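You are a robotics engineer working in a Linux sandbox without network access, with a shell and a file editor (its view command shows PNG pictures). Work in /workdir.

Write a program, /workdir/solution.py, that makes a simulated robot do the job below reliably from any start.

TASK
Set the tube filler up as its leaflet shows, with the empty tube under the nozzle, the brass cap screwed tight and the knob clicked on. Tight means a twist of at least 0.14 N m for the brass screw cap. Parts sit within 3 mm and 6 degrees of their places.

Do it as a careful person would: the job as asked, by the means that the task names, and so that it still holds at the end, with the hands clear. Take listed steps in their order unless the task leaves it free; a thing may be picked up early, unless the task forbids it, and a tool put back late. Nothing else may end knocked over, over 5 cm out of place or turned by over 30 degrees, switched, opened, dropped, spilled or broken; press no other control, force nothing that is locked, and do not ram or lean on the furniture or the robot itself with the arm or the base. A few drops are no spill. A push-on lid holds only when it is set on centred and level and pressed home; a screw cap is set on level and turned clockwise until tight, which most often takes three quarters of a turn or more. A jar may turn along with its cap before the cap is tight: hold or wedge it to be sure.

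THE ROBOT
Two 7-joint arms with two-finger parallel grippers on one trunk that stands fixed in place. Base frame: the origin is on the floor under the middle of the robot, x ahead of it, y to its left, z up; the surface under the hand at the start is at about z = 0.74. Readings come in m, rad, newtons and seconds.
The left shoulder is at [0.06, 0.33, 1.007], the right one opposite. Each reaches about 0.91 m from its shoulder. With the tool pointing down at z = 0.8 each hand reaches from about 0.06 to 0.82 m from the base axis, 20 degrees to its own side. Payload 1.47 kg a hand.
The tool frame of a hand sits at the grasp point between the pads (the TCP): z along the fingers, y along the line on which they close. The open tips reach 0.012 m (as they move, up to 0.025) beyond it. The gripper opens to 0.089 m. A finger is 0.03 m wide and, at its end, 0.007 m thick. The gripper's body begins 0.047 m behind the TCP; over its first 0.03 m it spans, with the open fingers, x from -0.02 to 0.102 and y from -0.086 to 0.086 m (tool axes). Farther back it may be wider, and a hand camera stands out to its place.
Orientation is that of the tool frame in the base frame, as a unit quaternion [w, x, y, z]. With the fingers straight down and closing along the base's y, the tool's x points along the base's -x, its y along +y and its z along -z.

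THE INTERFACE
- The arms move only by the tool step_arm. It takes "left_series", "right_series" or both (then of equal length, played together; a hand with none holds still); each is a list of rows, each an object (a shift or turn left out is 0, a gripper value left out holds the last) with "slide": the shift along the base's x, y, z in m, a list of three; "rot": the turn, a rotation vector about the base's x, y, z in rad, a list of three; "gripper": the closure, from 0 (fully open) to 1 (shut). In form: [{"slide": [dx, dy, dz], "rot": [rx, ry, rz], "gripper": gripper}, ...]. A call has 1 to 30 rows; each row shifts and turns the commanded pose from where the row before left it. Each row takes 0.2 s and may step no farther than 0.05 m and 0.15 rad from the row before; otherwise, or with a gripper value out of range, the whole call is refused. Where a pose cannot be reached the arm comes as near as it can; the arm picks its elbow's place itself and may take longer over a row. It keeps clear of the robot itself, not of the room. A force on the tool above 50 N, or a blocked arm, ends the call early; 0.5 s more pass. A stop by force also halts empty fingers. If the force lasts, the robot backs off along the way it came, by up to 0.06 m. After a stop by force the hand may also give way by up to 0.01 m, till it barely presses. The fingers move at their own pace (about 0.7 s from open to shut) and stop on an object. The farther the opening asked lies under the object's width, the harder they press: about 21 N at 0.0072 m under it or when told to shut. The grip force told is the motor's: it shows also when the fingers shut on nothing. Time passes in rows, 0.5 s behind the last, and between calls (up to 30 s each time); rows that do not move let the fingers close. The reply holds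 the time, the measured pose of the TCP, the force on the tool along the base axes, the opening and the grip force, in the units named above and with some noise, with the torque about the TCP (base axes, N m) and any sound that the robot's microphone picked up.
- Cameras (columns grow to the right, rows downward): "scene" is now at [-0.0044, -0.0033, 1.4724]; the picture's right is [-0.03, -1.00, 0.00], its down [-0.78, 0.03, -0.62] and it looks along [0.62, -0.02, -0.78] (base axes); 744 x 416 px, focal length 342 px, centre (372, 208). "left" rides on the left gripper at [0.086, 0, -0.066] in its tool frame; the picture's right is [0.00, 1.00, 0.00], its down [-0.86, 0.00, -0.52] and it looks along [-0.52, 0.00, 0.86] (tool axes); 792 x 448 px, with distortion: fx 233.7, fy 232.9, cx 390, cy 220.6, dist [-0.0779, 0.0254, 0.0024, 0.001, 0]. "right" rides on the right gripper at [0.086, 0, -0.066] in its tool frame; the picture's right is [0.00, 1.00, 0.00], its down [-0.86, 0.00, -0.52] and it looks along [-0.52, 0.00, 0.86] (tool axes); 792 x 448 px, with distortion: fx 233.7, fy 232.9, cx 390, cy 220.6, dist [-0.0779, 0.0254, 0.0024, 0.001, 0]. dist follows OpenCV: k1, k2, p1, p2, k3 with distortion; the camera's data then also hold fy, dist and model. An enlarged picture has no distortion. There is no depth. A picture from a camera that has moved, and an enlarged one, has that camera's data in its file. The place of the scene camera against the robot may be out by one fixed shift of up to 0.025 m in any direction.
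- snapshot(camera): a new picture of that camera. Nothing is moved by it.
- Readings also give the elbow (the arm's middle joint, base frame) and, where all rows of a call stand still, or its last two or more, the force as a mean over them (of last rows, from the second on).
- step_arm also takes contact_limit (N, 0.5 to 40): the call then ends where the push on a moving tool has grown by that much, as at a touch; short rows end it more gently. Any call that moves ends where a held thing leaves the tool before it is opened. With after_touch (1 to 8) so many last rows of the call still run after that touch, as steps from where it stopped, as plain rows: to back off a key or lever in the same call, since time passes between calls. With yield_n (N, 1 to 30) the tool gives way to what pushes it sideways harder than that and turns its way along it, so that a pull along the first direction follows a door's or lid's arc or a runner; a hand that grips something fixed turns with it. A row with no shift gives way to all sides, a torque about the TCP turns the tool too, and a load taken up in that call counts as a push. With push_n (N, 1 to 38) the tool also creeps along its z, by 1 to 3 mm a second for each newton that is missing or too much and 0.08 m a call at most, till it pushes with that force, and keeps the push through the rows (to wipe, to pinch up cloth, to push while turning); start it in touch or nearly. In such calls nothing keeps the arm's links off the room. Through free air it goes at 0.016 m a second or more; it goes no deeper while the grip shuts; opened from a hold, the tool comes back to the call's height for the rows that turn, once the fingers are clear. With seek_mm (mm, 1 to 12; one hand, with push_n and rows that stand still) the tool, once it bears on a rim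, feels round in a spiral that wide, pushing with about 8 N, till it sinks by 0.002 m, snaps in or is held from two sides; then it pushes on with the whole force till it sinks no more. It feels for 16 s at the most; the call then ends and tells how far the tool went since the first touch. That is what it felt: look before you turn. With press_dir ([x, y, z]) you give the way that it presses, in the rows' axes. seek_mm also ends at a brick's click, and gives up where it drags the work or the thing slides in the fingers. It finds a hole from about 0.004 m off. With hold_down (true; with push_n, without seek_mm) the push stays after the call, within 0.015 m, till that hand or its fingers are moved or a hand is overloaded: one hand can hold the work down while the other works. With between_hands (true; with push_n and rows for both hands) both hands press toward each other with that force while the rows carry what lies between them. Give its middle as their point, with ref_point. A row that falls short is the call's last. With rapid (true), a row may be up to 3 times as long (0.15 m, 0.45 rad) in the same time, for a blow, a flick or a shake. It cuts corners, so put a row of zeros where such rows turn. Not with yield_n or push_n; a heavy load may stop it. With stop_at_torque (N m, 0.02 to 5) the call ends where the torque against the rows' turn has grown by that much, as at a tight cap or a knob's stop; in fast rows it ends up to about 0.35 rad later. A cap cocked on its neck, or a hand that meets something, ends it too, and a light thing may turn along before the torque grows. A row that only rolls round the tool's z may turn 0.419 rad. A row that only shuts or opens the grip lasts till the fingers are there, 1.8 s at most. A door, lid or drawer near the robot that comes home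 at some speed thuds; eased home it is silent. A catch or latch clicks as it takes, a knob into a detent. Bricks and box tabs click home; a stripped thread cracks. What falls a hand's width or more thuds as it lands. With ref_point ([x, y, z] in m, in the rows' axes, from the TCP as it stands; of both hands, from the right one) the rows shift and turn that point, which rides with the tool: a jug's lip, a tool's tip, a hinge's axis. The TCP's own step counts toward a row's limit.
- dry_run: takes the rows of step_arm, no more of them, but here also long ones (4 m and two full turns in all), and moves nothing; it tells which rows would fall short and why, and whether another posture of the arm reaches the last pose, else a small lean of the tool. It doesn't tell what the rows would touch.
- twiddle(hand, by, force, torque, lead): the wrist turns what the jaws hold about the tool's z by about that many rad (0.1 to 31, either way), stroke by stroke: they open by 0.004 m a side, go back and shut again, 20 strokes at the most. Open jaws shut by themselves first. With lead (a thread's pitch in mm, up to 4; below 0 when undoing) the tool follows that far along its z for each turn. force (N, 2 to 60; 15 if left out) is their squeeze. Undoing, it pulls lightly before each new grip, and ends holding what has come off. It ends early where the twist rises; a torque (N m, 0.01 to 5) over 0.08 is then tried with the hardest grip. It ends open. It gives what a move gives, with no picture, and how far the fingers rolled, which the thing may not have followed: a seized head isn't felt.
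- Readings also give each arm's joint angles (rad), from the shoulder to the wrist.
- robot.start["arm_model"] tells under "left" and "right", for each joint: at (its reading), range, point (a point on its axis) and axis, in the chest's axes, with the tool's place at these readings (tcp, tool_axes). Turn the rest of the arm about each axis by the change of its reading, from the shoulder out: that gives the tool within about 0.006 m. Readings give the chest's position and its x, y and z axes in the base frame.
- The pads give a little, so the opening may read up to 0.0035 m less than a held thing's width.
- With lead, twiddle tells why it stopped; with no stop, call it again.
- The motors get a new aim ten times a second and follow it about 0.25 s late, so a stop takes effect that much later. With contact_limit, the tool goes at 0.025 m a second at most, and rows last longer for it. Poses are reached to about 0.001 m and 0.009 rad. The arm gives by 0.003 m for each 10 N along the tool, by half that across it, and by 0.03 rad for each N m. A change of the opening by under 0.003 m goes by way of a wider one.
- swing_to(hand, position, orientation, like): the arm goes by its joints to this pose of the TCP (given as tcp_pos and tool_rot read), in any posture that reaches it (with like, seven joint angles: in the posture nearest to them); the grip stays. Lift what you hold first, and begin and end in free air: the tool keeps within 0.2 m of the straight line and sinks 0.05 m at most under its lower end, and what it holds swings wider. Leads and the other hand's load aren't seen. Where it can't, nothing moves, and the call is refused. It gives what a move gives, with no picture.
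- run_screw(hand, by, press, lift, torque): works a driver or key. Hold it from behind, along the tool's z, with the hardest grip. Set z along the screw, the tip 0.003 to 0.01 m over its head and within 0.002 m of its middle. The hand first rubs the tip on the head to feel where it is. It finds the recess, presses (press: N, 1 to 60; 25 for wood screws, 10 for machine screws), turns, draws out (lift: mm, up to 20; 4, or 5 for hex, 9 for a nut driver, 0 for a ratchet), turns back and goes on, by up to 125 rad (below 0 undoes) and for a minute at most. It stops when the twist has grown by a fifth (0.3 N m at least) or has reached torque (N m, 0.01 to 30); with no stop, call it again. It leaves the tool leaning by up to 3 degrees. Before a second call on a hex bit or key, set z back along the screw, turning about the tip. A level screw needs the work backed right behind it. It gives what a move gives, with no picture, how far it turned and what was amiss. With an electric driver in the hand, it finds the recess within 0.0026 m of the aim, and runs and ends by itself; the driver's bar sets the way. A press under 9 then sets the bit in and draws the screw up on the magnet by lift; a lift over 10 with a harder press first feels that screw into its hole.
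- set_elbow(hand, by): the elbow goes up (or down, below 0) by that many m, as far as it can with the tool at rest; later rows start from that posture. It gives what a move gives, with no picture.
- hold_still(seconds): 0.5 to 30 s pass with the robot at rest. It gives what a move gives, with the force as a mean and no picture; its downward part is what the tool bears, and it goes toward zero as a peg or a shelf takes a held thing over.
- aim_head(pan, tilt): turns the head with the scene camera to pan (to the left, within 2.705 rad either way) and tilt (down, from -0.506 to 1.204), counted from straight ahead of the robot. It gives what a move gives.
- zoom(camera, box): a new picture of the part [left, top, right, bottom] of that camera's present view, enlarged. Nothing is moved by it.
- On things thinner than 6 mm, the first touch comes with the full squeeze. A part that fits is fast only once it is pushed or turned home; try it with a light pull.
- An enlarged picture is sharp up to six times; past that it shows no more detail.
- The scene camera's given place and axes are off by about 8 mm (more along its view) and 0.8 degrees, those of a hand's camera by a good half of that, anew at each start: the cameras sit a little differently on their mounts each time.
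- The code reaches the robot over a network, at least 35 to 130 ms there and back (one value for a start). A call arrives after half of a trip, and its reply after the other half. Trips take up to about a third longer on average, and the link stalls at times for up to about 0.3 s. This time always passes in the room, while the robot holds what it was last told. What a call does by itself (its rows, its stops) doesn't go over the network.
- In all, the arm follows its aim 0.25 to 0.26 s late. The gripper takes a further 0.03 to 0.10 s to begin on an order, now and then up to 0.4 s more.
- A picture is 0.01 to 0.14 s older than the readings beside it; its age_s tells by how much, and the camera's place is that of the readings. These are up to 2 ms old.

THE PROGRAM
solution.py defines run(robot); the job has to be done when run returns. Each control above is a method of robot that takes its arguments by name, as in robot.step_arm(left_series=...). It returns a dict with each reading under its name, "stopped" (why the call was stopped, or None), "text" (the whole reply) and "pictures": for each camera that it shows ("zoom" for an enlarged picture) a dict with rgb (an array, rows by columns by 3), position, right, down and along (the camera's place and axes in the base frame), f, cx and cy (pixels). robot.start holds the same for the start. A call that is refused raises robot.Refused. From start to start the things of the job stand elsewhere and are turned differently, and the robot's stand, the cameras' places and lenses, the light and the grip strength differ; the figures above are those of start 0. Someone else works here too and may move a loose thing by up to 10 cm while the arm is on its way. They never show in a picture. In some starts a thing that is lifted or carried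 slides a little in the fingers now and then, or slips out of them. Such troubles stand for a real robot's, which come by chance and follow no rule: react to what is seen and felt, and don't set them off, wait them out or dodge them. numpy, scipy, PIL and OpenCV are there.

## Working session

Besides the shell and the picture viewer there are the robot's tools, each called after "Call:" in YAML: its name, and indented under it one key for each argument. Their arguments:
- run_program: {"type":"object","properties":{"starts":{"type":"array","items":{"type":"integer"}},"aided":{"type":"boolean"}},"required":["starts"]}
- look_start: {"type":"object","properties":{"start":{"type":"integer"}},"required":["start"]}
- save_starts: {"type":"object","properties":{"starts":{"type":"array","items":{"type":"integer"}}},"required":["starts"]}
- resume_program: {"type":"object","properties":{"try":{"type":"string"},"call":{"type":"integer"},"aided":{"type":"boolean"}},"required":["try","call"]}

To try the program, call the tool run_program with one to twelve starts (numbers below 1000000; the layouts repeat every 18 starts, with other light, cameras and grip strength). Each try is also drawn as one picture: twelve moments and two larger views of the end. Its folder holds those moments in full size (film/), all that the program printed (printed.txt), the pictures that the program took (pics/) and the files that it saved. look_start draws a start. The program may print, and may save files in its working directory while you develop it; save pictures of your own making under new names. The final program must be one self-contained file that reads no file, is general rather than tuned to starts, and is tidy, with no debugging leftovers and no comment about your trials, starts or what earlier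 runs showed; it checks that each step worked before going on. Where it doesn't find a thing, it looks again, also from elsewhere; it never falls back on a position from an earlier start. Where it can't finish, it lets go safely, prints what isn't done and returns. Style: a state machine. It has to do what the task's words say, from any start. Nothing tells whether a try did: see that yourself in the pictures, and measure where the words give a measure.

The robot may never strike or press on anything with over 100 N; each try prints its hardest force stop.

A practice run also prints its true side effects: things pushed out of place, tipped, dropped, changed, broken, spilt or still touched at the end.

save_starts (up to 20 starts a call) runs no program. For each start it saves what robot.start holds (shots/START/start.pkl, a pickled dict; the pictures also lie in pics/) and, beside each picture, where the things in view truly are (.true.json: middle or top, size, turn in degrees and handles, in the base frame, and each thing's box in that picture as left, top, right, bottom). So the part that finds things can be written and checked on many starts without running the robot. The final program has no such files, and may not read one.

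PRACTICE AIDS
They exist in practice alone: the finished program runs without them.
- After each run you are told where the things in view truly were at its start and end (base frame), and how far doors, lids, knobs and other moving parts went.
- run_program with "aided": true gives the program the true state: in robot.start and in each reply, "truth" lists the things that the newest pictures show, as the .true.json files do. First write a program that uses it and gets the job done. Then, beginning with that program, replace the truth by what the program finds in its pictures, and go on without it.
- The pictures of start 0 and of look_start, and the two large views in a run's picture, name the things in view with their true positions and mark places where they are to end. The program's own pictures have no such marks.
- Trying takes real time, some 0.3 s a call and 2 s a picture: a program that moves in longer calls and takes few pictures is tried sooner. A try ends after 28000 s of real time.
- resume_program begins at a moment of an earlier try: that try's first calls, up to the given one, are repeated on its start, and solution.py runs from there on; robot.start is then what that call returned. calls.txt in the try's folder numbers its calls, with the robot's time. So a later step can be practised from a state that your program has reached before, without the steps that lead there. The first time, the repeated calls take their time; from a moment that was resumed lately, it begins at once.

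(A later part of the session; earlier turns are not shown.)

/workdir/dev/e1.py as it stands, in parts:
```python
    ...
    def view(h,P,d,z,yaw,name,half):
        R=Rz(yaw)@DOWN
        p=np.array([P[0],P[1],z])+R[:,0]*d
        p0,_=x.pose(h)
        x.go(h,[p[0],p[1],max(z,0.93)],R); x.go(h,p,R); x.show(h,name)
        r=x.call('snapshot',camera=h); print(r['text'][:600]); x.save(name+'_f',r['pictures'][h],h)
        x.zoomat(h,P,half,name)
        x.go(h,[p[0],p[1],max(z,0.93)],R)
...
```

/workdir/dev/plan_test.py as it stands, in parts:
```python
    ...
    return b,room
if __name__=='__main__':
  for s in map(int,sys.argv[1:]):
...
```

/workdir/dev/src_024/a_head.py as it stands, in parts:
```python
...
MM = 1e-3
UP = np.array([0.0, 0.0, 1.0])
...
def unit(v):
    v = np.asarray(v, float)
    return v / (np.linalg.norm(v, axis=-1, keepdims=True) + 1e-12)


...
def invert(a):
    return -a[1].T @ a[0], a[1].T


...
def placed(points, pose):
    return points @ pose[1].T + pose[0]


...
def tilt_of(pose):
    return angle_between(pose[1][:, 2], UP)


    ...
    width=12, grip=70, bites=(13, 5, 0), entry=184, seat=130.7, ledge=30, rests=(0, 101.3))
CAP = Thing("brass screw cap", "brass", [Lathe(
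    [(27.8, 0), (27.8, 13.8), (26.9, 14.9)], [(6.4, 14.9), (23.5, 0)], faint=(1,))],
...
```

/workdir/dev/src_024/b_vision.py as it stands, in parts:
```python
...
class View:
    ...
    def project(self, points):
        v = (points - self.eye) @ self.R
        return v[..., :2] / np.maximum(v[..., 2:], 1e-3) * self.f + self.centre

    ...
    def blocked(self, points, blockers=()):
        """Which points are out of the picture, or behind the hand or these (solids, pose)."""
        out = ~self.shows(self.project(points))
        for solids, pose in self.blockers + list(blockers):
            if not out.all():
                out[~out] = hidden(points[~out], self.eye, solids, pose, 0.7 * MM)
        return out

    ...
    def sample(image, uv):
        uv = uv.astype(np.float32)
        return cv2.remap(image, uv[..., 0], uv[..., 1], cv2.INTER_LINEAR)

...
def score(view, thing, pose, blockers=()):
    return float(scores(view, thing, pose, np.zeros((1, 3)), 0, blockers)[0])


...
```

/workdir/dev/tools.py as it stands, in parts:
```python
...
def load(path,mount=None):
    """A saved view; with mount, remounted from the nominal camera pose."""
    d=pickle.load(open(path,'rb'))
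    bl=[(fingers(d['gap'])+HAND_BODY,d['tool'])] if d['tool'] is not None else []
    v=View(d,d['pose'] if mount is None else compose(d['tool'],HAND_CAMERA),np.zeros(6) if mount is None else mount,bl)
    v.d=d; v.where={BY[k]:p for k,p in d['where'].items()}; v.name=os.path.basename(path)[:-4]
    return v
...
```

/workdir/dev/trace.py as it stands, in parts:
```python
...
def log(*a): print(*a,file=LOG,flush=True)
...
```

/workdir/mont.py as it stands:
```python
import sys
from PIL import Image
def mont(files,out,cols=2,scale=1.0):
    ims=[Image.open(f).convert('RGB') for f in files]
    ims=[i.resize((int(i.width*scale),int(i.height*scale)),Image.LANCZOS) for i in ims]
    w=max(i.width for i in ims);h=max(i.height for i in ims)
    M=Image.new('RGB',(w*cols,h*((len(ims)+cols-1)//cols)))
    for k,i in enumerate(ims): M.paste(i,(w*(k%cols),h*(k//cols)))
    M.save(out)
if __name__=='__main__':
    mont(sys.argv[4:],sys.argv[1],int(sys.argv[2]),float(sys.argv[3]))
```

```bash
cd /workdir; cat dev/trace.py dev/drops.py dev/e10.py dev/tools.py; cat /tmp/sub.py
```

```text
# ================= development tracing (not part of the final program)
import pickle, time, traceback, functools
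LOG=open('log.txt','w'); np.set_printoptions(precision=2,suppress=True,linewidth=220)
JOB=[None]; VIEWS=[]; STATE=['']; NC=[0]
def log(*a): print(*a,file=LOG,flush=True)
def ps(p): return 'None' if p is None else f"{p[0]*1000} tilt {np.degrees(tilt_of(p)):.1f} az {np.degrees(np.arctan2(p[1][1,2],p[1][0,2]) if np.sin(tilt_of(p))>.1 else yaw_of(p[1])):.0f}"
_call=Body.call
def call(self,name,**k):
    NC[0]+=1
    try: return _call(self,name,**k)
    finally:
        r=self.readings
        if name not in('zoom','snapshot'):
            hs=[h for h in SIDE if h+'_series' in k or k.get('hand')==h]
            extra=[l[:90] for l in r['text'].split('\n') if not l.startswith(('left','right','chest','head ','clock'))]
            opts={a:b for a,b in k.items() if a in('contact_limit','push_n','seek_mm','by')}
            for h in hs: log(f"      #{NC[0]} {r['clock']} {name} {h[0]} n{len(k.get(h+'_series',[]))}",opts or '',np.array(r[h+'_tcp_pos'])*1000,'F',r[h+'_ft_force'],'gap',r[h+'_finger_gap'],r[h+'_grasp_force'],'q',np.round(self.joints(h)[2:],1),extra or '')
            if name=='twiddle': log('   twiddle keys',[(a,r[a]) for a in r if not a.startswith(('left','right','chest','head ','text','pictures'))])
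Body.call=call
class Rec: pass
_zoom=Body.zoom
def zoom(self,camera,box):
    v=_zoom(self,camera,box); j=JOB[0]; r=Rec(); r.v,r.items,r.cam=v,[],camera
    r.name=f"v{len(VIEWS):03d}_{STATE[0]}_{j.part.name.split()[-1] if j.part else ''}"; v.rec=r
    r.d=dict(rgb=v.rgb,f=v.f,cx=v.centre[0]+.5,cy=v.centre[1]+.5,camera=camera,call=NC[0],tool=self.pose(camera) if camera in SIDE else None,gap=self.gap(camera) if camera in SIDE else None,where={t.name:p for t,p in j.room.where.items()})
    r.where=dict(j.room.where); VIEWS.append(r); return v
Body.zoom=zoom
def flush():
    for r in VIEWS:
        if r.v is None: continue
        v=r.v; img=v.rgb.copy(); where=r.where if r.cam in SIDE else JOB[0].room.where
        for th,pose in r.items or list(where.items()):
            p,t,seen=outline(v,th,pose,48,[(o.solids,q) for o,q in where.items() if o is not th])
            for u in np.round(v.project(p[seen])).astype(int): img[u[1],u[0]]=(0,255,0)
        cv2.putText(img,r.name,(5,15),0,.5,(255,255,0)); cv2.imwrite(r.name+'.jpg',img[...,::-1],[1,92])
        pickle.dump(dict(r.d,pose=(v.eye,v.R),items=[(t.name,p) for t,p in r.items]),open(r.name+'.pkl','wb')); r.v=r.d=None
def dump(j):
    N=lambda t: t and t.name
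    return dict(where={t.name:p for t,p in j.room.where.items()},clutter=j.room.clutter.astype(np.float32),mounts=j.body.mounts,cal=j.calibrated,fitted=[t.name for t in j.fitted],upset=[t.name for t in j.upset],
        first={t.name:p for t,p in j.earlier_places.items()},box=j.bench_box,tight=j.cap_tight,part=N(j.part),grasp=j.grasp and dict(j.grasp.__dict__),goal=j.goal,carried={h:p.name for h,p in j.body.carried.items()})
def traced(name,after=None):
    f=getattr(Job,name)
    @functools.wraps(f)
    def g(self,*a,**k):
        JOB[0]=self
        if not after:
            flush(); STATE[0]=name; log(f"== {name} {self.part and self.part.name} #{NC[0]} t={self.body.readings['clock']} cpu={time.process_time():.0f}")
            pickle.dump(dump(self),open(f'state_{NC[0]:04d}_{name}.pkl','wb'))
        try: r=f(self,*a,**k)
        except Trouble as t:
            if not after: log('!! TROUBLE',t)
            raise
        if after: after(self,r,*a)
        return r
    setattr(Job,name,g)
for n in 'find_base calibrate choose survey examine look_for study plan_grasp make_room push_free take carry insert press_on release accept put_aside tighten recover give_up finish'.split(): traced(n)
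sc=lambda j,v,p,t=None: round(score(v,t or j.part,p,j.room.blockers(t or j.part)),2)
def a_rec(j,r,views,bel):
    for v in views: v.rec.items.append((j.part,r or bel))
    log('   recognise',[v.rec.name[:4] for v in views],r and [sc(j,v,r) for v in views],ps(r),'believed',ps(bel))
traced('recognise',a_rec)
def a_conf(j,r,v,bel):
    v.rec.items.append((j.part,r or bel)); log('   confirm',v.rec.name[:4],r and sc(j,v,r),ps(r),'believed',ps(bel))
traced('confirm',a_conf)
def a_sight(j,r):
    v=VIEWS[-1].v; p=compose(j.body.pose(j.grasp.hand),j.grasp.held); v.rec.items+=[(j.part,p)]+[(t,shifted(j.room.where[t],r)) for t in [BASE]+j.fitted]
    log('   sight',v.rec.name[:4],sc(j,v,p),'held',j.grasp.held[0]*1000,'slid',(j.grasp.held[0]-j.grasp.taken[0])*1000,'pose',ps(p),'stack',r*1000)
traced('sight',a_sight)
traced('lower',lambda j,r: log('   lower',r,'height %.1f'%(j.height()*1000),(compose(j.body.pose(j.grasp.hand),j.grasp.held)[0]-j.goal[0])[:2]*1000))
traced('locate',lambda j,r,v,things: things and log('   locate',v.rec.name[:4],{t.name.split()[-1]:(j.room.where[t][0]*1000).round().tolist()+[round(score(v,t,j.room.where[t]),2)] if t in j.room.where else None for t in things}))
traced('matches',lambda j,r,v,*a: log('   matches',v.rec.name[:4],[(ps(p),sc(j,v,p)) for p in r[:4]]))
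traced('changes',lambda j,r,v,*a: log('   changes',[(p*1000).round() for p in r[:5]]))
traced('calibrate_hand',lambda j,r,h: log('   calibrated',h,ps(r),j.body.mounts[h]*1000))
def a_in(j,r,p):
    if STATE[0]=='release':
        v=VIEWS[-1].v; v.rec.items.append((j.part,p)); log('   placed',v.rec.name[:4],r,sc(j,v,p),(p[0]-j.room.seat(j.part)[0])*1000,'tilt %.1f'%np.degrees(tilt_of(p)))
traced('in_place',a_in)
def a_reach(j,r,part,g,*a):
    v=VIEWS[-1].v
    if v: v.rec.items.append((part,j.room.where[part]))
    log('   reached',part.name,g.hand,'kind',g.kind,'lean %.2f'%angle_between(g.tool[1][:,2],-UP),'yaw %.2f'%yaw_of(g.tool[1]@DOWN),'merit %.1f'%g.merit,ps(j.room.where[part]),v and sc(j,v,j.room.where[part],part),'held',g.held[0]*1000)
traced('reach_round',a_reach)
def run(robot):
    j=Job(robot); JOB[0]=j
    try: j.run()
    except Exception: log(traceback.format_exc()); print(traceback.format_exc()[-600:])
    flush(); log('END',j.body.readings['clock'],time.process_time(),{t.name:ps(p) for t,p in j.room.where.items() if t is CAP},dict(setbacks=sum(j.setbacks.values())))
_pp=Room.plan_push
def plan_push(self,part,tried):
    r=_pp(self,part,tried); log('   push',r and (r.hand,r.first[0]*1000,r.last[0]*1000,r.shift*1000,r.first[1][:,2],round(r.merit,1))); return r
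Room.plan_push=plan_push


# ================= development only: drops each part once, to practise the recovery
DROPPED=set(); SEED=[0]; DROP_PARTS=PARTS; TILTED=0.25
_carry=Job.carry
def carry(self):
    part,body,g=self.part,self.body,self.grasp
    if part in DROPPED or part not in DROP_PARTS: return _carry(self)
    DROPPED.add(part); rng=np.random.default_rng([PARTS.index(part),SEED[0],int(abs(body.robot.start['left_tcp_pos'][0])*1e4),int(abs(body.robot.start['right_tcp_pos'][1])*1e4)])
    here=compose(body.pose(g.hand),g.held); seat=self.room.seat(part); opened={'gripper':float(np.clip(1-(part.width+.012)/FULL_GAP,0,1))}
    if rng.random()>TILTED:
        fitting=self.room.fitting(g.hand,part,g.held)
        if not fitting: return _carry(self)
        over=shifted(fitting[1],UP*(part.entry-part.seat+HOVER)); paths,_=self.room.way(g.hand,compose(over,invert(g.held)),(part,g.held))
        poses=[body.pose(g.hand)]
        for p in paths:
            n=paces(p,STEP,TURN_STEP); poses+=[p(t) for t in np.arange(1,n+1)/n]
        k=int(rng.integers(0,max(len(poses)-3,1))); poses=poses[:k+4]
        rows=[{"slide":(b[0]-a[0]).tolist(),"rot":rotvec(b[1]@a[1].T).tolist()} for a,b in zip(poses,poses[1:])]
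        rows[min(k,len(rows)-1)].update(opened); log('   DROP',part.name,ps(compose(poses[k],g.held)),k)
        body.rows(g.hand,rows); body.call('hold_still',seconds=1.0); return _carry(self)
    for k in range(60):
        tilt=rng.uniform(0.3,1.0); a=rng.uniform(0,2*np.pi); R=turn([tilt*np.cos(a),tilt*np.sin(a),0])@here[1]
        t=rng.uniform(0.1,1.0); xy=(here[0]+(seat[0]-here[0])*t+rng.normal(0,.02,3))*(1,1,0)
        pose=shifted(part.resting(R,TABLE_Z+rng.uniform(.04,.1)+k*.003),xy); tool=compose(pose,invert(g.held))
        q=body.arms[g.hand].solve(tool)
        if q is not None and posture_cost(q)<1 and self.room.leeway(g.hand,tool,self.room.cloud(),(part,g.held))>.02: break
    else: return _carry(self)
    self.go(g.hand,tool); log('   DROP',part.name,ps(pose))
    body.rows(g.hand,[opened])
    body.call('hold_still',seconds=1.0)
carry.__name__='carry'; Job.carry=carry

def run(robot):
    import pickle,glob
    n=int(open('/workdir/dev/resume.txt').read().split()[0]); f=open('/workdir/dev/resume.txt').read().split()[1]
    st0=pickle.load(open(f'/workdir/shots/{n%18}/start.pkl','rb')); st=pickle.load(open(f,'rb')); BY={t.name:t for t in [BASE,RACK,BATTENS,*PARTS]}
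    class R:
        start=dict(st0,**{k:v for k,v in robot.start.items() if k!='pictures'}); Refused=robot.Refused
        def __getattr__(s,n): return getattr(robot,n)
    j=Job(R()); JOB[0]=j; j.room.where={BY[k]:p for k,p in st['where'].items()}; j.room.clutter=st['clutter'].astype(float); j.body.mounts=st['mounts']; j.calibrated=st['cal']
    j.fitted=[BY[k] for k in st['fitted']]; j.upset={BY[k] for k in st['upset']}; j.part=BY.get(st['part']); j.bench_box=st['box']; j.earlier_places={BY[k]:p for k,p in st['first'].items()}; j.cap_tight=st['tight']
    j.body.call('hold_still',seconds=.5); j.body.lenses['scene']=j.body.call('snapshot',camera='scene')['pictures']['scene']
    fs=sorted(glob.glob(f.rsplit('/',1)[0]+'/v*.pkl')); call=int(f.rsplit('/',1)[1][6:10])
    ds=[(a,pickle.load(open(a,'rb'))) for a,b in zip(fs,fs[1:]) if 'survey' in a and 'examine' in b]; d=[d for a,d in ds if d['call']<=call][-1]; j.earlier_view=View(d,d['pose'],np.zeros(6))
    target=j.part
    def start(): return j.recover
    def choose(c=j.choose): return None if target in j.fitted else c()
    j.find_base,j.choose=start,choose
    try: j.run()
    except Exception: log(traceback.format_exc()); print(traceback.format_exc()[-600:])
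    flush(); log('END',j.body.readings['clock'],time.process_time())
import sys,pickle,time,json,glob; sys.path.insert(0,'/workdir')
import importlib,types
S=types.ModuleType('S'); sys.modules['S']=S
exec(compile(''.join(open(f).read() for f in sorted(glob.glob('/workdir/src/[a-z]_*.py'))),'/workdir/all.py','exec'),S.__dict__)
globals().update({k:v for k,v in S.__dict__.items() if not k.startswith('__')})
from PIL import Image
np.set_printoptions(precision=3,suppress=True,linewidth=200)
def truth(s):
    T={}
    for c in ['scene','left','right']:
        for t in json.load(open(f'/workdir/shots/{s%18}/pics/000_{c}.true.json'))['things']: T[t['name']]=np.array(t['centre'])
    T['empty tube']=T['empty paint tube']; T['base']=T['yoke']-[0.05,0.178,0]; T['rack']=T['empty tube']-[0,0.032,0]
    return T
def paint(img,view,thing,pose,col=(0,255,0),n=64,blockers=()):
    p,t,seen=outline(view,thing,pose,n,blockers)
    for u in np.round(view.project(p[seen])).astype(int): img[u[1],u[0]]=col
    return img

import glob, os
BY={t.name:t for t in [BASE,RACK,BATTENS,*PARTS]}
def load(path,mount=None):
    """A saved view; with mount, remounted from the nominal camera pose."""
    d=pickle.load(open(path,'rb'))
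    bl=[(fingers(d['gap'])+HAND_BODY,d['tool'])] if d['tool'] is not None else []
    v=View(d,d['pose'] if mount is None else compose(d['tool'],HAND_CAMERA),np.zeros(6) if mount is None else mount,bl)
    v.d=d; v.where={BY[k]:p for k,p in d['where'].items()}; v.name=os.path.basename(path)[:-4]
    return v
def state_at(run,call):
    fs=sorted(glob.glob(f'{run}/state_*.pkl')); f=[x for x in fs if int(os.path.basename(x)[6:10])<=call][-1]
    return pickle.load(open(f,'rb'))
def ps(p): return 'None' if p is None else f"{np.round(p[0]*1000,1)} tilt {np.degrees(tilt_of(p)):.1f} az {np.degrees(np.arctan2(p[1][1,2],p[1][0,2]) if np.sin(tilt_of(p))>.1 else yaw_of(p[1])):.0f}"
def draw(v,items,blockers=(),label=''):
    img=v.rgb.copy()
    for th,pose in items:
        p,t,seen=outline(v,th,pose,64,blockers)
        for u in np.round(v.project(p[seen])).astype(int): img[u[1],u[0]]=(0,255,0)
    cv2.putText(img,label or getattr(v,'name',''),(5,15),0,.5,(255,255,0)); return img
def sheet(imgs,cols,path='/tmp/m.png',scale=1):
    imgs=[cv2.resize(cv2.resize(i,(792,448)),None,fx=scale,fy=scale,interpolation=cv2.INTER_AREA) for i in imgs]
    while len(imgs)%cols: imgs.append(imgs[0]*0)
    cv2.imwrite(path,np.vstack([np.hstack(imgs[i:i+cols]) for i in range(0,len(imgs),cols)])[...,::-1])
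MOUNTS=pickle.load(open('/workdir/dev/mounts.pkl','rb'))
def loadc(path):
    run=os.path.dirname(path); cam=pickle.load(open(path,'rb'))['camera']
    return load(path,MOUNTS[run][cam]) if run in MOUNTS and cam in SIDE else load(path)
def job_at(path):
    """A Job restored from a state file (no robot)."""
    st=pickle.load(open(path,'rb')); n=int(os.path.dirname(path).split('start')[1])
    class R: start=pickle.load(open(f'/workdir/shots/{n%18}/start.pkl','rb'))
    j=Job(R); j.room.where={BY[k]:p for k,p in st['where'].items()}; j.room.clutter=st['clutter'].astype(float); j.body.mounts=st['mounts']
    j.fitted=[BY[k] for k in st['fitted']]; j.part=BY.get(st['part']); j.goal=st['goal']; j.grasp=st['grasp'] and Grasp(**st['grasp']); j.body.readings=dict(R.start)
    return j
def put_hand(j,hand,tool,gap):
    x,y,z,w=Rotation.from_matrix(tool[1]).as_quat(); r=j.body.readings
    r[hand+'_tcp_pos']=tool[0]; r[hand+'_tool_rot']=[w,x,y,z]; r[hand+'_finger_gap']=gap; r[hand+'_joint angles']=j.body.arms[hand].solve(tool)
def topdown(j,tools=(),shift=None,half=.16,px=448):
    r=j.room; c=j.part.middle(r.where[j.part]); img=np.full((px,792,3),255,np.uint8); k=px/2/half
    def dots(P,col=None):
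        for p in P[np.argsort(P[:,2])]:
            h=np.clip((p[2]-TABLE_Z)/.06,0,1); cv2.circle(img,(int(396-(p[1]-c[1])*k),int(px/2-(p[0]-c[0])*k)),2,col or (int(200-200*h),)*2+(int(200-50*h),),-1)
    dots(r.cloud(j.part)); dots(placed(j.part.skin,r.where[j.part]),(0,170,0))
    if shift is not None: dots(placed(j.part.skin[::4],r.where[j.part])+shift,(120,230,120))
    for t,gap in tools: dots(placed(np.vstack([b.skin() for b in fingers(gap)[0::4]+fingers(gap)[1::4]])[::3],t),(230,0,0))
    return img

def sub(path, old, new):
    s=open(path).read(); assert s.count(old)==1,(path,old,s.count(old)); open(path,'w').write(s.replace(old,new))
A,B,C,D,J=[f'/workdir/src/{n}.py' for n in ('a_head','b_vision','c_motion','d_plan','e_job')]
```

```bash
cd /workdir; ls runs | tail -30; ls runs/025_start33/*.jpg | head -40; grep -v '^      #' runs/025_start33/log.txt | cut -c1-260 | head -70
```

```text
016_start13
016_start14
016_start15
016_start16
016_start17
016_start8
017_start13
018_start13
019_start13
019_start18
019_start19
019_start20
019_start21
019_start22
019_start23
019_start24
019_start25
019_start26
020_start27
020_start28
020_start29
020_start30
021_start27
022_start27
023_start28
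024_start28
025_start31
025_start32
025_start33
025_start34
runs/025_start33/v000_find_base_.jpg
runs/025_start33/v001_calibrate_.jpg
runs/025_start33/v002_calibrate_.jpg
runs/025_start33/v003_calibrate_.jpg
runs/025_start33/v004_calibrate_.jpg
runs/025_start33/v005_calibrate_.jpg
runs/025_start33/v006_calibrate_.jpg
runs/025_start33/v007_calibrate_.jpg
runs/025_start33/v008_survey_socket.jpg
runs/025_start33/v009_examine_socket.jpg
runs/025_start33/v010_take_socket.jpg
runs/025_start33/v011_survey_socket.jpg
runs/025_start33/v012_look_for_socket.jpg
runs/025_start33/v013_study_socket.jpg
runs/025_start33/v014_study_socket.jpg
runs/025_start33/v015_take_socket.jpg
runs/025_start33/v016_carry_socket.jpg
runs/025_start33/v017_release_socket.jpg
runs/025_start33/v018_survey_tube.jpg
runs/025_start33/v019_examine_tube.jpg
runs/025_start33/v020_take_tube.jpg
runs/025_start33/v021_survey_tube.jpg
runs/025_start33/v022_look_for_tube.jpg
runs/025_start33/v023_study_tube.jpg
runs/025_start33/v024_study_tube.jpg
runs/025_start33/v025_study_tube.jpg
runs/025_start33/v026_study_tube.jpg
runs/025_start33/v027_study_tube.jpg
runs/025_start33/v028_study_tube.jpg
runs/025_start33/v029_study_tube.jpg
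runs/025_start33/v030_study_tube.jpg
runs/025_start33/v031_look_for_tube.jpg
runs/025_start33/v032_look_for_tube.jpg
runs/025_start33/v033_study_tube.jpg
runs/025_start33/v034_study_tube.jpg
runs/025_start33/v035_look_for_tube.jpg
runs/025_start33/v036_look_for_tube.jpg
runs/025_start33/v037_look_for_tube.jpg
runs/025_start33/v038_look_for_tube.jpg
runs/025_start33/v039_look_for_tube.jpg
== find_base None #0 t=0.0 cpu=0
   locate v000 {'rack': [502.0, 188.0, 740.0, 0.81], 'socket': [684.0, -115.0, 740.0, 0.87], 'tube': [502.0, 220.0, 744.0, 0.32], 'yoke': [597.0, 196.0, 752.0, 0.81], 'nozzle': [446.0, 58.0, 740.0, 0.82], 'barrel': [684.0, 190.0, 740.0, 0.68], 'piston': [404.0
== calibrate None #6 t=8.2 cpu=15
   calibrated left [534.1    0.25 740.  ] tilt 0.0 az 180 [ 2.98 -0.07  0.77  2.43  1.61  0.37]
   calibrated right [533.97   0.04 740.  ] tilt 0.0 az 180 [-5.2   0.38  2.62  8.01 -5.02  7.59]
   locate v007 {'rack': [488.0, 168.0, 740.0, 0.81], 'socket': [669.0, -134.0, 740.0, 0.87], 'tube': [488.0, 200.0, 744.0, 0.31], 'yoke': [582.0, 176.0, 752.0, 0.82], 'nozzle': [432.0, 39.0, 740.0, 0.81], 'barrel': [670.0, 171.0, 740.0, 0.69], 'piston': [390.0
== choose None #35 t=99.9 cpu=41
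== survey tube socket #35 t=99.9 cpu=41
== examine tube socket #36 t=99.9 cpu=41
   confirm v009 0.91 [ 670.51 -135.83  740.  ] tilt 0.0 az 0 believed [ 668.68 -134.03  740.  ] tilt 0.0 az 0
== take tube socket #41 t=121.3 cpu=42
   reached tube socket right kind () lean 0.00 yaw 2.09 merit 14.4 [ 670.5  -136.29  740.  ] tilt 0.0 az 0 0.88 held [ 0.   0.  42.7]
   DROP tube socket [ 654.28 -113.13  778.69] tilt 0.6 az 1 2
== recover tube socket #50 t=137.3 cpu=42
== choose tube socket #53 t=148.0 cpu=42
== survey tube socket #53 t=148.0 cpu=42
== look_for tube socket #54 t=148.0 cpu=43
   changes [array([ 617., -100.,    0.])]
   matches v012 [('[628.41 -86.35 756.  ] tilt 90.0 az -74', 0.66), ('[628.36 -86.41 756.  ] tilt 90.0 az -74', 0.66), ('[623.19 -87.83 756.  ] tilt 90.0 az -62', 0.57), ('[ 639.6 -127.1  756. ] tilt 90.0 az 106', 0.52)]
== study tube socket #55 t=148.0 cpu=44
   recognise ['v013', 'v014'] [0.79, 0.86] [ 641.06 -128.53  756.  ] tilt 90.0 az 106 believed [628.41 -86.35 756.  ] tilt 90.0 az -74
== plan_grasp tube socket #64 t=171.3 cpu=45
== take tube socket #64 t=171.3 cpu=50
   reached tube socket right kind ('right', np.float64(1.02), np.float64(0.006), 0, 0) lean 0.55 yaw -1.28 merit 7.3 [ 641.26 -128.76  756.  ] tilt 90.0 az 107 0.66 held [-24.72   0.    33.86]
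== carry tube socket #76 t=200.9 cpu=50
   sight v016 0.62 held [-23.5   -0.04  34.05] slid [0.81 0.07 0.12] pose [535.29   1.12 777.14] tilt 0.5 az -16 stack [0.02 0.36 0.  ]
== insert tube socket #81 t=210.9 cpu=51
   lower True height 0.3 [ 0.3  -0.24]
== release tube socket #83 t=215.0 cpu=51
   placed v017 True 0.57 [ 0.59  0.12 -0.16] tilt 0.2
== accept tube socket #87 t=219.6 cpu=51
== choose tube socket #91 t=233.2 cpu=51
== survey empty tube #91 t=233.2 cpu=51
== examine empty tube #92 t=233.2 cpu=52
   confirm v019 0.6 [488.61 201.54 744.  ] tilt 0.0 az -0 believed [487.71 200.5  744.  ] tilt 0.0 az -0
== take empty tube #97 t=244.5 cpu=53
   reached empty tube left kind () lean 0.00 yaw -2.09 merit 15.0 [488.32 200.98 744.  ] tilt 0.0 az -0 0.65 held [ 0.    0.   73.92]
   DROP empty tube [533.95   8.71 875.21] tilt 1.9 az -28 10
== recover empty tube #106 t=262.2 cpu=53
== choose empty tube #110 t=277.1 cpu=53
== survey empty tube #110 t=277.1 cpu=53
   locate v021 {'knob': None}
== look_for empty tube #111 t=277.1 cpu=54
   changes [array([606.,   4.,   0.]), array([ 724., -563.,    0.]), array([552., -32.,   0.])]
   matches v022 [('[574.9    3.55 752.  ] tilt 0.0 az 0', 0.65), ('[585.82   4.16 740.  ] tilt 0.0 az 0', 0.65), ('[585.84   4.26 740.  ] tilt 0.0 az 0', 0.65), ('[561.84   3.01 740.  ] tilt 0.0 az 0', 0.54)]
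== study empty tube #112 t=277.1 cpu=59
   recognise ['v023', 'v024'] None None believed [574.9    3.55 752.  ] tilt 0.0 az 0
== look_for empty tube #127 t=309.3 cpu=106
== study empty tube #127 t=309.3 cpu=106
   recognise ['v025', 'v026'] None None believed [605.5    3.92 740.  ] tilt 0.0 az 0
== look_for empty tube #138 t=363.2 cpu=157
== study empty tube #138 t=363.2 cpu=157
   recognise ['v027', 'v028'] None None believed [ 723.53 -563.46  740.  ] tilt 0.0 az 0
== look_for empty tube #149 t=418.5 cpu=184
== study empty tube #149 t=418.5 cpu=184
   recognise ['v029', 'v030'] None None believed [552.37 -32.46 740.  ] tilt 0.0 az 0
== look_for empty tube #158 t=464.6 cpu=236
   matches v031 []
   matches v032 [('[534.04   0.15 759.  ] tilt 0.0 az 180', 0.03)]
== study empty tube #172 t=536.3 cpu=260
   recognise ['v033', 'v034'] None None believed [534.04   0.15 759.  ] tilt 0.0 az 180
== look_for empty tube #182 t=567.0 cpu=333
   matches v035 []
   matches v036 []
   matches v037 []
   matches v038 []
   matches v039 []
   matches v040 []
   matches v041 []
   matches v042 []
```

```bash
cd /workdir; python3 mont.py /tmp/m.png 2 1 runs/025_start33/v01[3-8]*.jpg
```

```text
(no output)
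```

View /tmp/m.png

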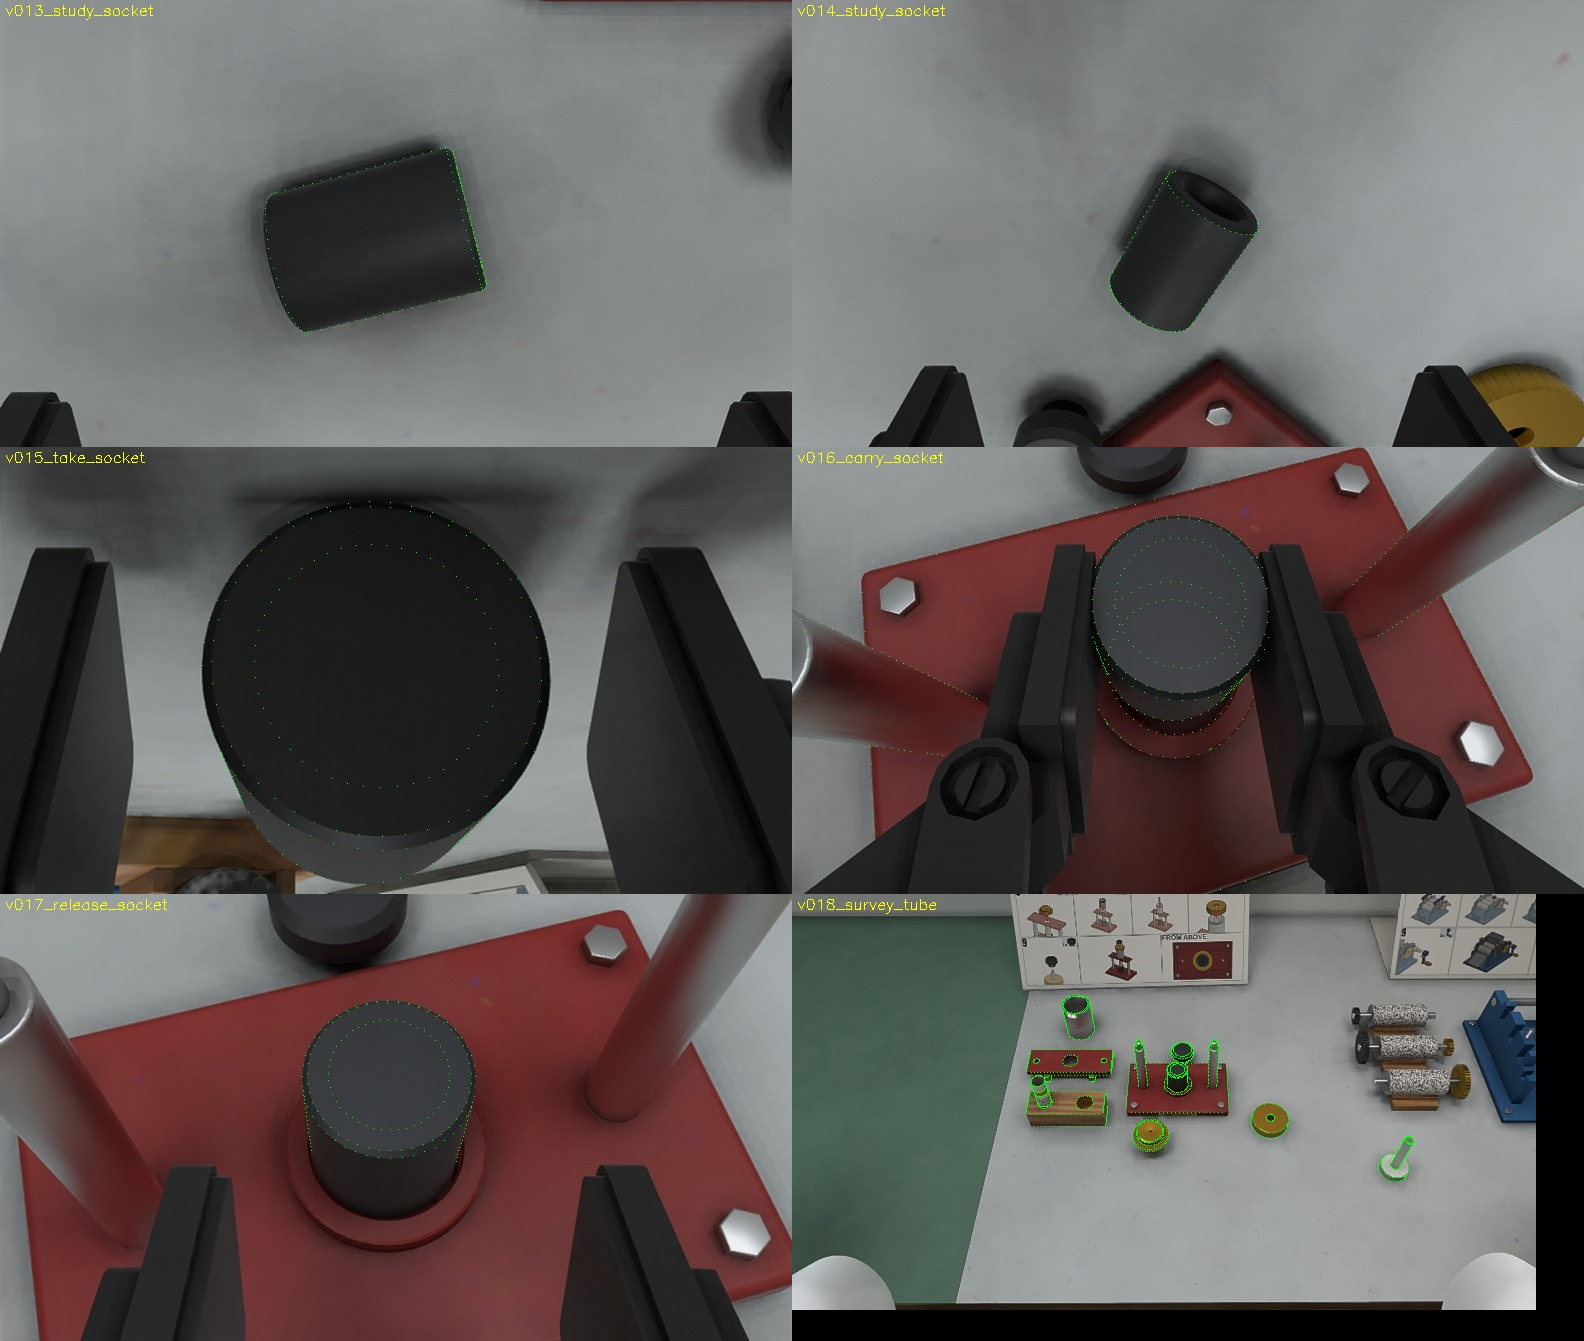

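```bash
cd /workdir; cat > /tmp/rim.py <<'E'
from dev.tools import *
def rim(view,pose,r,z,up,blockers=()):
    eye=placed(view.eye,invert(pose)); facing=unit(eye-UP*z)[2]*up
    if facing<0.15: return None
    a=np.arange(0,2*np.pi,np.pi/18); ring=np.c_[np.cos(a),np.sin(a),0*a]
    pts=placed(ring[:,None]*(r+np.array([-4,-3,-2,-1,1,1.7,2.4])[:,None]*MM)+UP*z,pose)
    ok=~view.blocked(pts[:,-1]+pose[1][:,2]*up*MM,blockers)&~view.blocked(pts[:,0]+pose[1][:,2]*up*MM,blockers)
    if ok.sum()<10: return None
    sh=view.sample(cv2.GaussianBlur(np.log(view.rgb.mean(-1,dtype=np.float32)+20),(0,0),1),view.project(pts[ok]))
    d=np.abs(sh[:,:4]-sh[:,4:].mean(1,keepdims=True)).mean(1)
    return round(facing,2),int(ok.sum()),round(float(d.mean()),3),round(float(np.median(d)),3)
if __name__=='__main__':
  name=sys.argv[1]; th=BY[name]; r={'tube socket':11.1,'brass screw cap':23.5}[name]*MM
  for f in sorted(glob.glob('runs/0[12]*/v*_%s.pkl'%name.split()[-1])):
    if int(f[5:8])<14: continue
    v=load(f); it=[p for n,p in v.d['items'] if n==name]
    if not it or v.d['tool'] is None: continue
    if int(f[5:8]) in(19,) and 'study' not in f and int(f.split('start')[1].split('/')[0])>20: continue
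    pose=it[0]; ot=[(t.solids,p) for t,p in v.where.items() if t is not th]
    s=score(v,th,pose,ot)
    if s<.35: continue
    print(f[5:-4].replace('_start','_').ljust(30),'%.2f'%s,'tilt %3.0f'%np.degrees(tilt_of(pose)),'top',rim(v,pose,r,th.height,1,ot),'bot',rim(v,pose,r,0,-1,ot))
E
PYTHONPATH=$PYTHONPATH:/workdir python3 /tmp/rim.py 'tube socket' | sed 's/np.float64//g' | cut -c1-130
```

```text
014_1/v009_examine_socket      0.84 tilt   0 top ((0.86), 36, 0.684, 0.65) bot None
014_1/v013_examine_socket      0.63 tilt  90 top ((0.38), 36, 0.203, 0.202) bot None
014_1/v015_put_aside_socket    0.71 tilt  90 top None bot ((0.53), 36, 0.007, 0.006)
014_1/v016_examine_socket      0.70 tilt  90 top ((0.4), 36, 0.242, 0.245) bot None
014_1/v020_examine_socket      0.71 tilt  90 top ((0.38), 36, 0.224, 0.231) bot None
014_1/v022_carry_socket        0.60 tilt   0 top None bot None
014_2/v009_examine_socket      0.80 tilt   0 top ((0.84), 36, 0.548, 0.546) bot None
014_2/v011_carry_socket        0.70 tilt   1 top ((0.57), 36, 0.348, 0.256) bot None
014_4/v009_examine_socket      0.81 tilt   0 top ((0.86), 36, 0.674, 0.645) bot None
014_4/v011_carry_socket        0.42 tilt  60 top None bot None
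014_4/v012_carry_socket        0.44 tilt  68 top ((0.46), 36, 0.158, 0.116) bot None
014_5/v009_examine_socket      0.95 tilt   0 top ((0.84), 36, 1.076, 1.009) bot None
014_5/v011_carry_socket        0.77 tilt   1 top ((0.61), 36, 1.078, 1.097) bot None
014_6/v009_examine_socket      0.87 tilt   0 top ((0.92), 36, 0.724, 0.677) bot None
014_6/v012_carry_socket        0.39 tilt   1 top ((0.78), 36, 0.302, 0.3) bot None
014_6/v013_insert_socket       0.41 tilt   1 top ((0.78), 36, 0.306, 0.309) bot None
014_6/v014_insert_socket       0.41 tilt   2 top ((0.77), 36, 0.291, 0.276) bot None
014_6/v015_insert_socket       0.40 tilt   0 top ((0.77), 36, 0.311, 0.306) bot None
014_6/v016_insert_socket       0.63 tilt  19 top ((0.47), 36, 0.335, 0.329) bot None
014_7/v011_examine_socket      0.88 tilt   0 top ((0.84), 36, 0.597, 0.601) bot None
014_7/v014_examine_socket      0.85 tilt   0 top ((0.84), 36, 0.366, 0.387) bot None
014_7/v016_carry_socket        0.73 tilt   0 top ((0.58), 36, 1.304, 1.329) bot None
014_8/v009_examine_socket      0.77 tilt   0 top ((0.85), 36, 0.672, 0.607) bot None
014_8/v011_carry_socket        0.64 tilt   0 top ((0.62), 36, 0.41, 0.417) bot None
014_9/v010_examine_socket      0.81 tilt   0 top ((0.86), 36, 0.804, 0.751) bot None
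014_9/v012_carry_socket        0.64 tilt   0 top ((0.56), 36, 0.516, 0.55) bot None
015_12/v009_examine_socket     0.89 tilt   0 top ((0.85), 36, 0.795, 0.744) bot None
015_12/v010_take_socket        0.80 tilt   0 top ((0.6), 36, 0.563, 0.435) bot None
015_12/v011_carry_socket       0.72 tilt   0 top ((0.6), 36, 0.422, 0.423) bot None
015_12/v012_release_socket     0.65 tilt   0 top ((0.84), 36, 0.663, 0.661) bot None
015_7/v009_examine_socket      0.87 tilt   0 top ((0.84), 36, 0.616, 0.607) bot None
015_7/v010_take_socket         0.77 tilt   0 top ((0.58), 36, 0.396, 0.391) bot None
015_7/v011_carry_socket        0.73 tilt   0 top ((0.57), 36, 0.386, 0.319) bot None
015_7/v012_release_socket      0.66 tilt   0 top ((0.84), 36, 0.517, 0.568) bot None
016_10/v009_examine_socket     0.83 tilt   0 top ((0.86), 36, 0.684, 0.636) bot None
016_10/v010_take_socket        0.76 tilt   0 top ((0.6), 36, 0.519, 0.428) bot None
016_10/v011_carry_socket       0.71 tilt   0 top ((0.6), 36, 0.435, 0.401) bot None
016_10/v012_release_socket     0.59 tilt   0 top ((0.84), 36, 0.569, 0.57) bot None
016_11/v009_examine_socket     0.83 tilt   0 top ((0.92), 36, 0.737, 0.667) bot None
016_11/v010_take_socket        0.77 tilt   0 top ((0.75), 36, 0.697, 0.661) bot None
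016_11/v011_carry_socket       0.62 tilt   1 top ((0.75), 36, 0.394, 0.362) bot None
016_11/v012_release_socket     0.61 tilt   0 top ((0.91), 36, 0.669, 0.64) bot None
016_13/v009_examine_socket     0.86 tilt   0 top ((0.84), 36, 0.838, 0.81) bot None
016_13/v010_take_socket        0.83 tilt   0 top ((0.6), 36, 0.902, 0.926) bot None
016_13/v011_carry_socket       0.74 tilt   0 top ((0.6), 36, 0.872, 0.978) bot None
016_13/v012_insert_socket      0.56 tilt   0 top ((0.65), 36, 0.804, 0.903) bot None
016_13/v013_release_socket     0.50 tilt   0 top ((0.86), 36, 0.753, 0.758) bot None
016_14/v009_examine_socket     0.85 tilt   0 top ((0.83), 36, 0.549, 0.555) bot None
016_14/v010_take_socket        0.75 tilt   0 top ((0.65), 36, 0.406, 0.358) bot None
016_14/v011_carry_socket       0.72 tilt   0 top ((0.63), 36, 0.349, 0.235) bot None
016_14/v012_release_socket     0.62 tilt   0 top ((0.85), 36, 0.488, 0.521) bot None
016_15/v009_examine_socket     0.92 tilt   0 top ((0.84), 36, 0.954, 0.928) bot None
016_15/v010_take_socket        0.87 tilt   0 top ((0.62), 36, 0.78, 0.808) bot None
016_15/v013_study_socket       0.93 tilt  90 top None bot ((0.54), 36, 0.035, 0.009)
016_15/v014_study_socket       0.74 tilt  90 top ((0.26), 36, 0.22, 0.204) bot None
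016_15/v015_take_socket        0.77 tilt  90 top None bot None
016_15/v018_study_socket       0.80 tilt 101 top None bot ((0.28), 36, 0.006, 0.006)
016_15/v019_study_socket       0.40 tilt 101 top None bot None
016_15/v020_take_socket        0.50 tilt 101 top ((0.29), 23, 0.29, 0.232) bot None
016_15/v021_put_aside_socket   0.79 tilt  96 top ((0.18), 36, 0.6, 0.603) bot None
016_15/v022_study_socket       0.76 tilt  90 top None bot ((0.26), 36, 0.018, 0.007)
016_15/v023_study_socket       0.75 tilt  90 top ((0.41), 36, 0.44, 0.401) bot None
016_15/v024_take_socket        0.49 tilt  90 top ((0.93), 36, 0.416, 0.395) bot None
016_15/v025_carry_socket       0.68 tilt   0 top ((0.93), 36, 0.721, 0.753) bot None
016_15/v026_release_socket     0.55 tilt   0 top ((0.86), 36, 0.756, 0.765) bot None
016_16/v009_examine_socket     0.82 tilt   0 top ((0.85), 36, 0.794, 0.718) bot None
016_16/v010_take_socket        0.80 tilt   0 top ((0.62), 36, 0.69, 0.681) bot None
016_16/v011_carry_socket       0.76 tilt   0 top ((0.62), 36, 0.518, 0.534) bot None
016_16/v012_release_socket     0.55 tilt   0 top ((0.85), 36, 0.594, 0.594) bot None
016_17/v009_examine_socket     0.88 tilt   0 top ((0.86), 36, 0.845, 0.74) bot None
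016_17/v010_take_socket        0.84 tilt   0 top ((0.61), 36, 0.912, 0.869) bot None
016_17/v011_carry_socket       0.80 tilt   1 top ((0.6), 36, 1.37, 1.383) bot None
016_17/v012_release_socket     0.54 tilt   0 top ((0.85), 36, 0.951, 0.928) bot None
016_8/v009_examine_socket      0.77 tilt   0 top ((0.85), 36, 0.664, 0.612) bot None
016_8/v010_take_socket         0.73 tilt   0 top ((0.65), 36, 0.615, 0.55) bot None
016_8/v011_carry_socket        0.66 tilt   0 top ((0.64), 36, 0.378, 0.383) bot None
016_8/v012_release_socket      0.55 tilt   0 top ((0.85), 36, 0.568, 0.546) bot None
019_13/v009_examine_socket     0.87 tilt   0 top ((0.85), 36, 0.837, 0.809) bot None
019_13/v010_take_socket        0.81 tilt   0 top ((0.6), 36, 0.887, 0.915) bot None
019_13/v011_carry_socket       0.70 tilt   0 top ((0.6), 36, 0.864, 0.97) bot None
019_13/v012_release_socket     0.53 tilt   0 top ((0.84), 36, 0.772, 0.755) bot None
019_18/v009_examine_socket     0.87 tilt   0 top ((0.85), 36, 0.824, 0.782) bot None
019_18/v010_take_socket        0.75 tilt   0 top ((0.63), 36, 0.553, 0.495) bot None
019_18/v011_carry_socket       0.75 tilt   0 top ((0.63), 36, 0.484, 0.513) bot None
019_18/v012_release_socket     0.63 tilt   0 top ((0.84), 36, 0.683, 0.704) bot None
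019_19/v009_examine_socket     0.86 tilt   0 top ((0.84), 36, 0.632, 0.577) bot None
019_19/v010_take_socket        0.72 tilt   0 top ((0.6), 36, 0.404, 0.36) bot None
019_19/v011_carry_socket       0.69 tilt   0 top ((0.58), 36, 0.36, 0.339) bot None
019_19/v012_release_socket     0.59 tilt   0 top ((0.83), 36, 0.566, 0.583) bot None
019_20/v009_examine_socket     0.79 tilt   0 top ((0.85), 36, 0.585, 0.586) bot None
019_20/v010_take_socket        0.74 tilt   0 top ((0.58), 36, 0.39, 0.282) bot None
019_20/v011_carry_socket       0.72 tilt   0 top ((0.57), 36, 0.301, 0.234) bot None
019_20/v012_release_socket     0.54 tilt   0 top ((0.83), 36, 0.489, 0.515) bot None
019_24/v013_study_socket       0.76 tilt  74 top ((0.64), 36, 0.324, 0.27) bot None
019_24/v014_study_socket       0.72 tilt  74 top None bot None
020_27/v009_examine_socket     0.77 tilt   0 top ((0.85), 36, 0.654, 0.592) bot None
020_27/v010_take_socket        0.74 tilt   0 top ((0.62), 36, 0.543, 0.519) bot None
020_27/v013_study_socket       0.63 tilt   0 top ((0.82), 36, 0.412, 0.46) bot None
020_27/v014_study_socket       0.68 tilt   0 top ((0.79), 36, 0.657, 0.672) bot None
020_27/v015_take_socket        0.66 tilt   0 top ((0.61), 36, 0.405, 0.374) bot None
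020_27/v016_carry_socket       0.74 tilt   0 top ((0.61), 36, 0.399, 0.412) bot None
020_27/v017_release_socket     0.61 tilt   0 top ((0.85), 36, 0.615, 0.608) bot None
020_28/v009_examine_socket     0.79 tilt   0 top ((0.83), 36, 0.643, 0.606) bot None
020_28/v010_take_socket        0.76 tilt   0 top ((0.63), 36, 0.488, 0.433) bot None
020_28/v013_study_socket       0.71 tilt  90 top ((0.33), 36, 0.335, 0.364) bot None
020_28/v014_study_socket       0.91 tilt  90 top None bot ((0.45), 36, 0.022, 0.006)
020_28/v020_study_socket       0.47 tilt  90 top None bot None
020_28/v021_study_socket       0.75 tilt  90 top ((0.3), 36, 0.171, 0.184) bot None
020_28/v022_take_socket        0.80 tilt  90 top None bot ((0.6), 36, 0.021, 0.009)
020_28/v023_put_aside_socket   0.84 tilt  90 top None bot ((0.59), 36, 0.005, 0.004)
020_28/v024_study_socket       0.47 tilt  90 top ((0.33), 36, 0.206, 0.195) bot None
020_28/v025_study_socket       0.42 tilt  90 top None bot ((0.39), 36, 0.021, 0.012)
020_28/v026_take_socket        0.47 tilt  90 top None bot None
020_28/v027_carry_socket       0.66 tilt   0 top None bot None
020_28/v028_release_socket     0.87 tilt   0 top ((0.47), 36, 0.806, 0.758) bot None
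020_29/v009_examine_socket     0.84 tilt   0 top ((0.93), 36, 0.787, 0.736) bot None
020_29/v010_take_socket        0.79 tilt   0 top ((0.77), 36, 0.707, 0.652) bot None
020_29/v013_study_socket       0.81 tilt  90 top ((0.53), 36, 0.256, 0.223) bot None
020_29/v014_study_socket       0.75 tilt  90 top None bot ((0.17), 36, 0.021, 0.02)
020_29/v015_take_socket        0.83 tilt  90 top None bot None
020_29/v016_carry_socket       0.80 tilt   0 top None bot None
020_29/v017_release_socket     0.77 tilt   0 top ((0.25), 36, 0.364, 0.338) bot None
020_30/v009_examine_socket     0.89 tilt   0 top ((0.81), 36, 0.77, 0.754) bot None
020_30/v010_take_socket        0.80 tilt   0 top ((0.58), 36, 0.589, 0.503) bot None
020_30/v013_study_socket       0.75 tilt  90 top ((0.45), 36, 0.275, 0.229) bot None
020_30/v014_study_socket       0.77 tilt  90 top None bot ((0.41), 36, 0.017, 0.012)
020_30/v015_take_socket        0.72 tilt  90 top None bot None
020_30/v016_carry_socket       0.86 tilt   0 top None bot None
020_30/v017_release_socket     0.79 tilt   0 top ((0.31), 36, 0.349, 0.251) bot None
025_31/v009_examine_socket     0.83 tilt   0 top ((0.86), 36, 0.742, 0.672) bot None
025_31/v010_take_socket        0.75 tilt   0 top ((0.62), 36, 0.599, 0.548) bot None
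025_31/v013_study_socket       0.59 tilt  90 top ((0.31), 36, 0.169, 0.143) bot None
025_31/v014_study_socket       0.73 tilt  90 top None bot None
025_31/v015_take_socket        0.67 tilt  90 top ((0.93), 36, 0.197, 0.138) bot None
025_31/v016_put_aside_socket   0.83 tilt   0 top ((0.93), 36, 0.883, 0.925) bot None
025_31/v017_study_socket       0.79 tilt   0 top ((0.83), 36, 0.241, 0.28) bot None
025_31/v018_study_socket       0.92 tilt   0 top ((0.83), 36, 0.677, 0.687) bot None
025_31/v019_take_socket        0.70 tilt   0 top ((0.61), 36, 0.151, 0.149) bot None
025_31/v020_carry_socket       0.77 tilt   0 top ((0.62), 36, 0.466, 0.489) bot None
025_31/v021_release_socket     0.57 tilt   0 top ((0.85), 36, 0.678, 0.681) bot None
025_32/v009_examine_socket     0.85 tilt   0 top ((0.83), 36, 0.541, 0.553) bot None
025_32/v010_take_socket        0.74 tilt   0 top ((0.6), 36, 0.343, 0.358) bot None
025_32/v013_study_socket       0.54 tilt   0 top ((0.66), 36, 0.447, 0.491) bot None
025_32/v014_study_socket       0.82 tilt   0 top ((0.87), 36, 0.371, 0.374) bot None
025_32/v015_take_socket        0.74 tilt   0 top ((0.59), 36, 0.324, 0.356) bot None
025_32/v016_carry_socket       0.64 tilt   0 top ((0.59), 36, 0.435, 0.498) bot None
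025_32/v017_insert_socket      0.62 tilt   0 top ((0.59), 36, 0.384, 0.437) bot None
025_32/v018_release_socket     0.59 tilt   0 top ((0.84), 36, 0.683, 0.683) bot None
025_33/v009_examine_socket     0.91 tilt   0 top ((0.85), 36, 1.081, 1.04) bot None
025_33/v010_take_socket        0.88 tilt   0 top ((0.6), 36, 1.003, 0.998) bot None
025_33/v013_study_socket       0.79 tilt  90 top None bot None
025_33/v014_study_socket       0.86 tilt  90 top None bot ((0.31), 36, 0.336, 0.333)
025_33/v015_take_socket        0.66 tilt  90 top ((0.97), 36, 0.024, 0.021) bot None
025_33/v016_carry_socket       0.62 tilt   1 top ((0.97), 36, 0.023, 0.021) bot None
025_33/v017_release_socket     0.57 tilt   0 top ((0.9), 36, 0.008, 0.009) bot None
025_34/v009_examine_socket     0.85 tilt   0 top ((0.87), 36, 0.674, 0.634) bot None
025_34/v010_take_socket        0.72 tilt   0 top ((0.63), 36, 0.502, 0.478) bot None
025_34/v013_study_socket       0.60 tilt  90 top None bot None
025_34/v014_study_socket       0.75 tilt  90 top None bot ((0.51), 19, 0.056, 0.053)
025_34/v020_study_socket       0.67 tilt  90 top None bot None
025_34/v021_study_socket       0.76 tilt  90 top None bot ((0.5), 19, 0.06, 0.066)
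025_34/v022_take_socket        0.66 tilt  90 top ((0.91), 36, 0.13, 0.078) bot None
025_34/v023_put_aside_socket   0.60 tilt   0 top ((0.9), 36, 0.844, 0.852) bot None
025_34/v024_study_socket       0.55 tilt   0 top ((0.83), 36, 0.461, 0.448) bot None
025_34/v025_study_socket       0.63 tilt   0 top ((0.83), 36, 0.519, 0.603) bot None
025_34/v026_take_socket        0.66 tilt   0 top ((0.64), 36, 0.34, 0.398) bot None
025_34/v027_carry_socket       0.66 tilt   0 top ((0.64), 36, 0.282, 0.305) bot None
025_34/v028_release_socket     0.54 tilt   0 top ((0.86), 36, 0.621, 0.616) bot None
```

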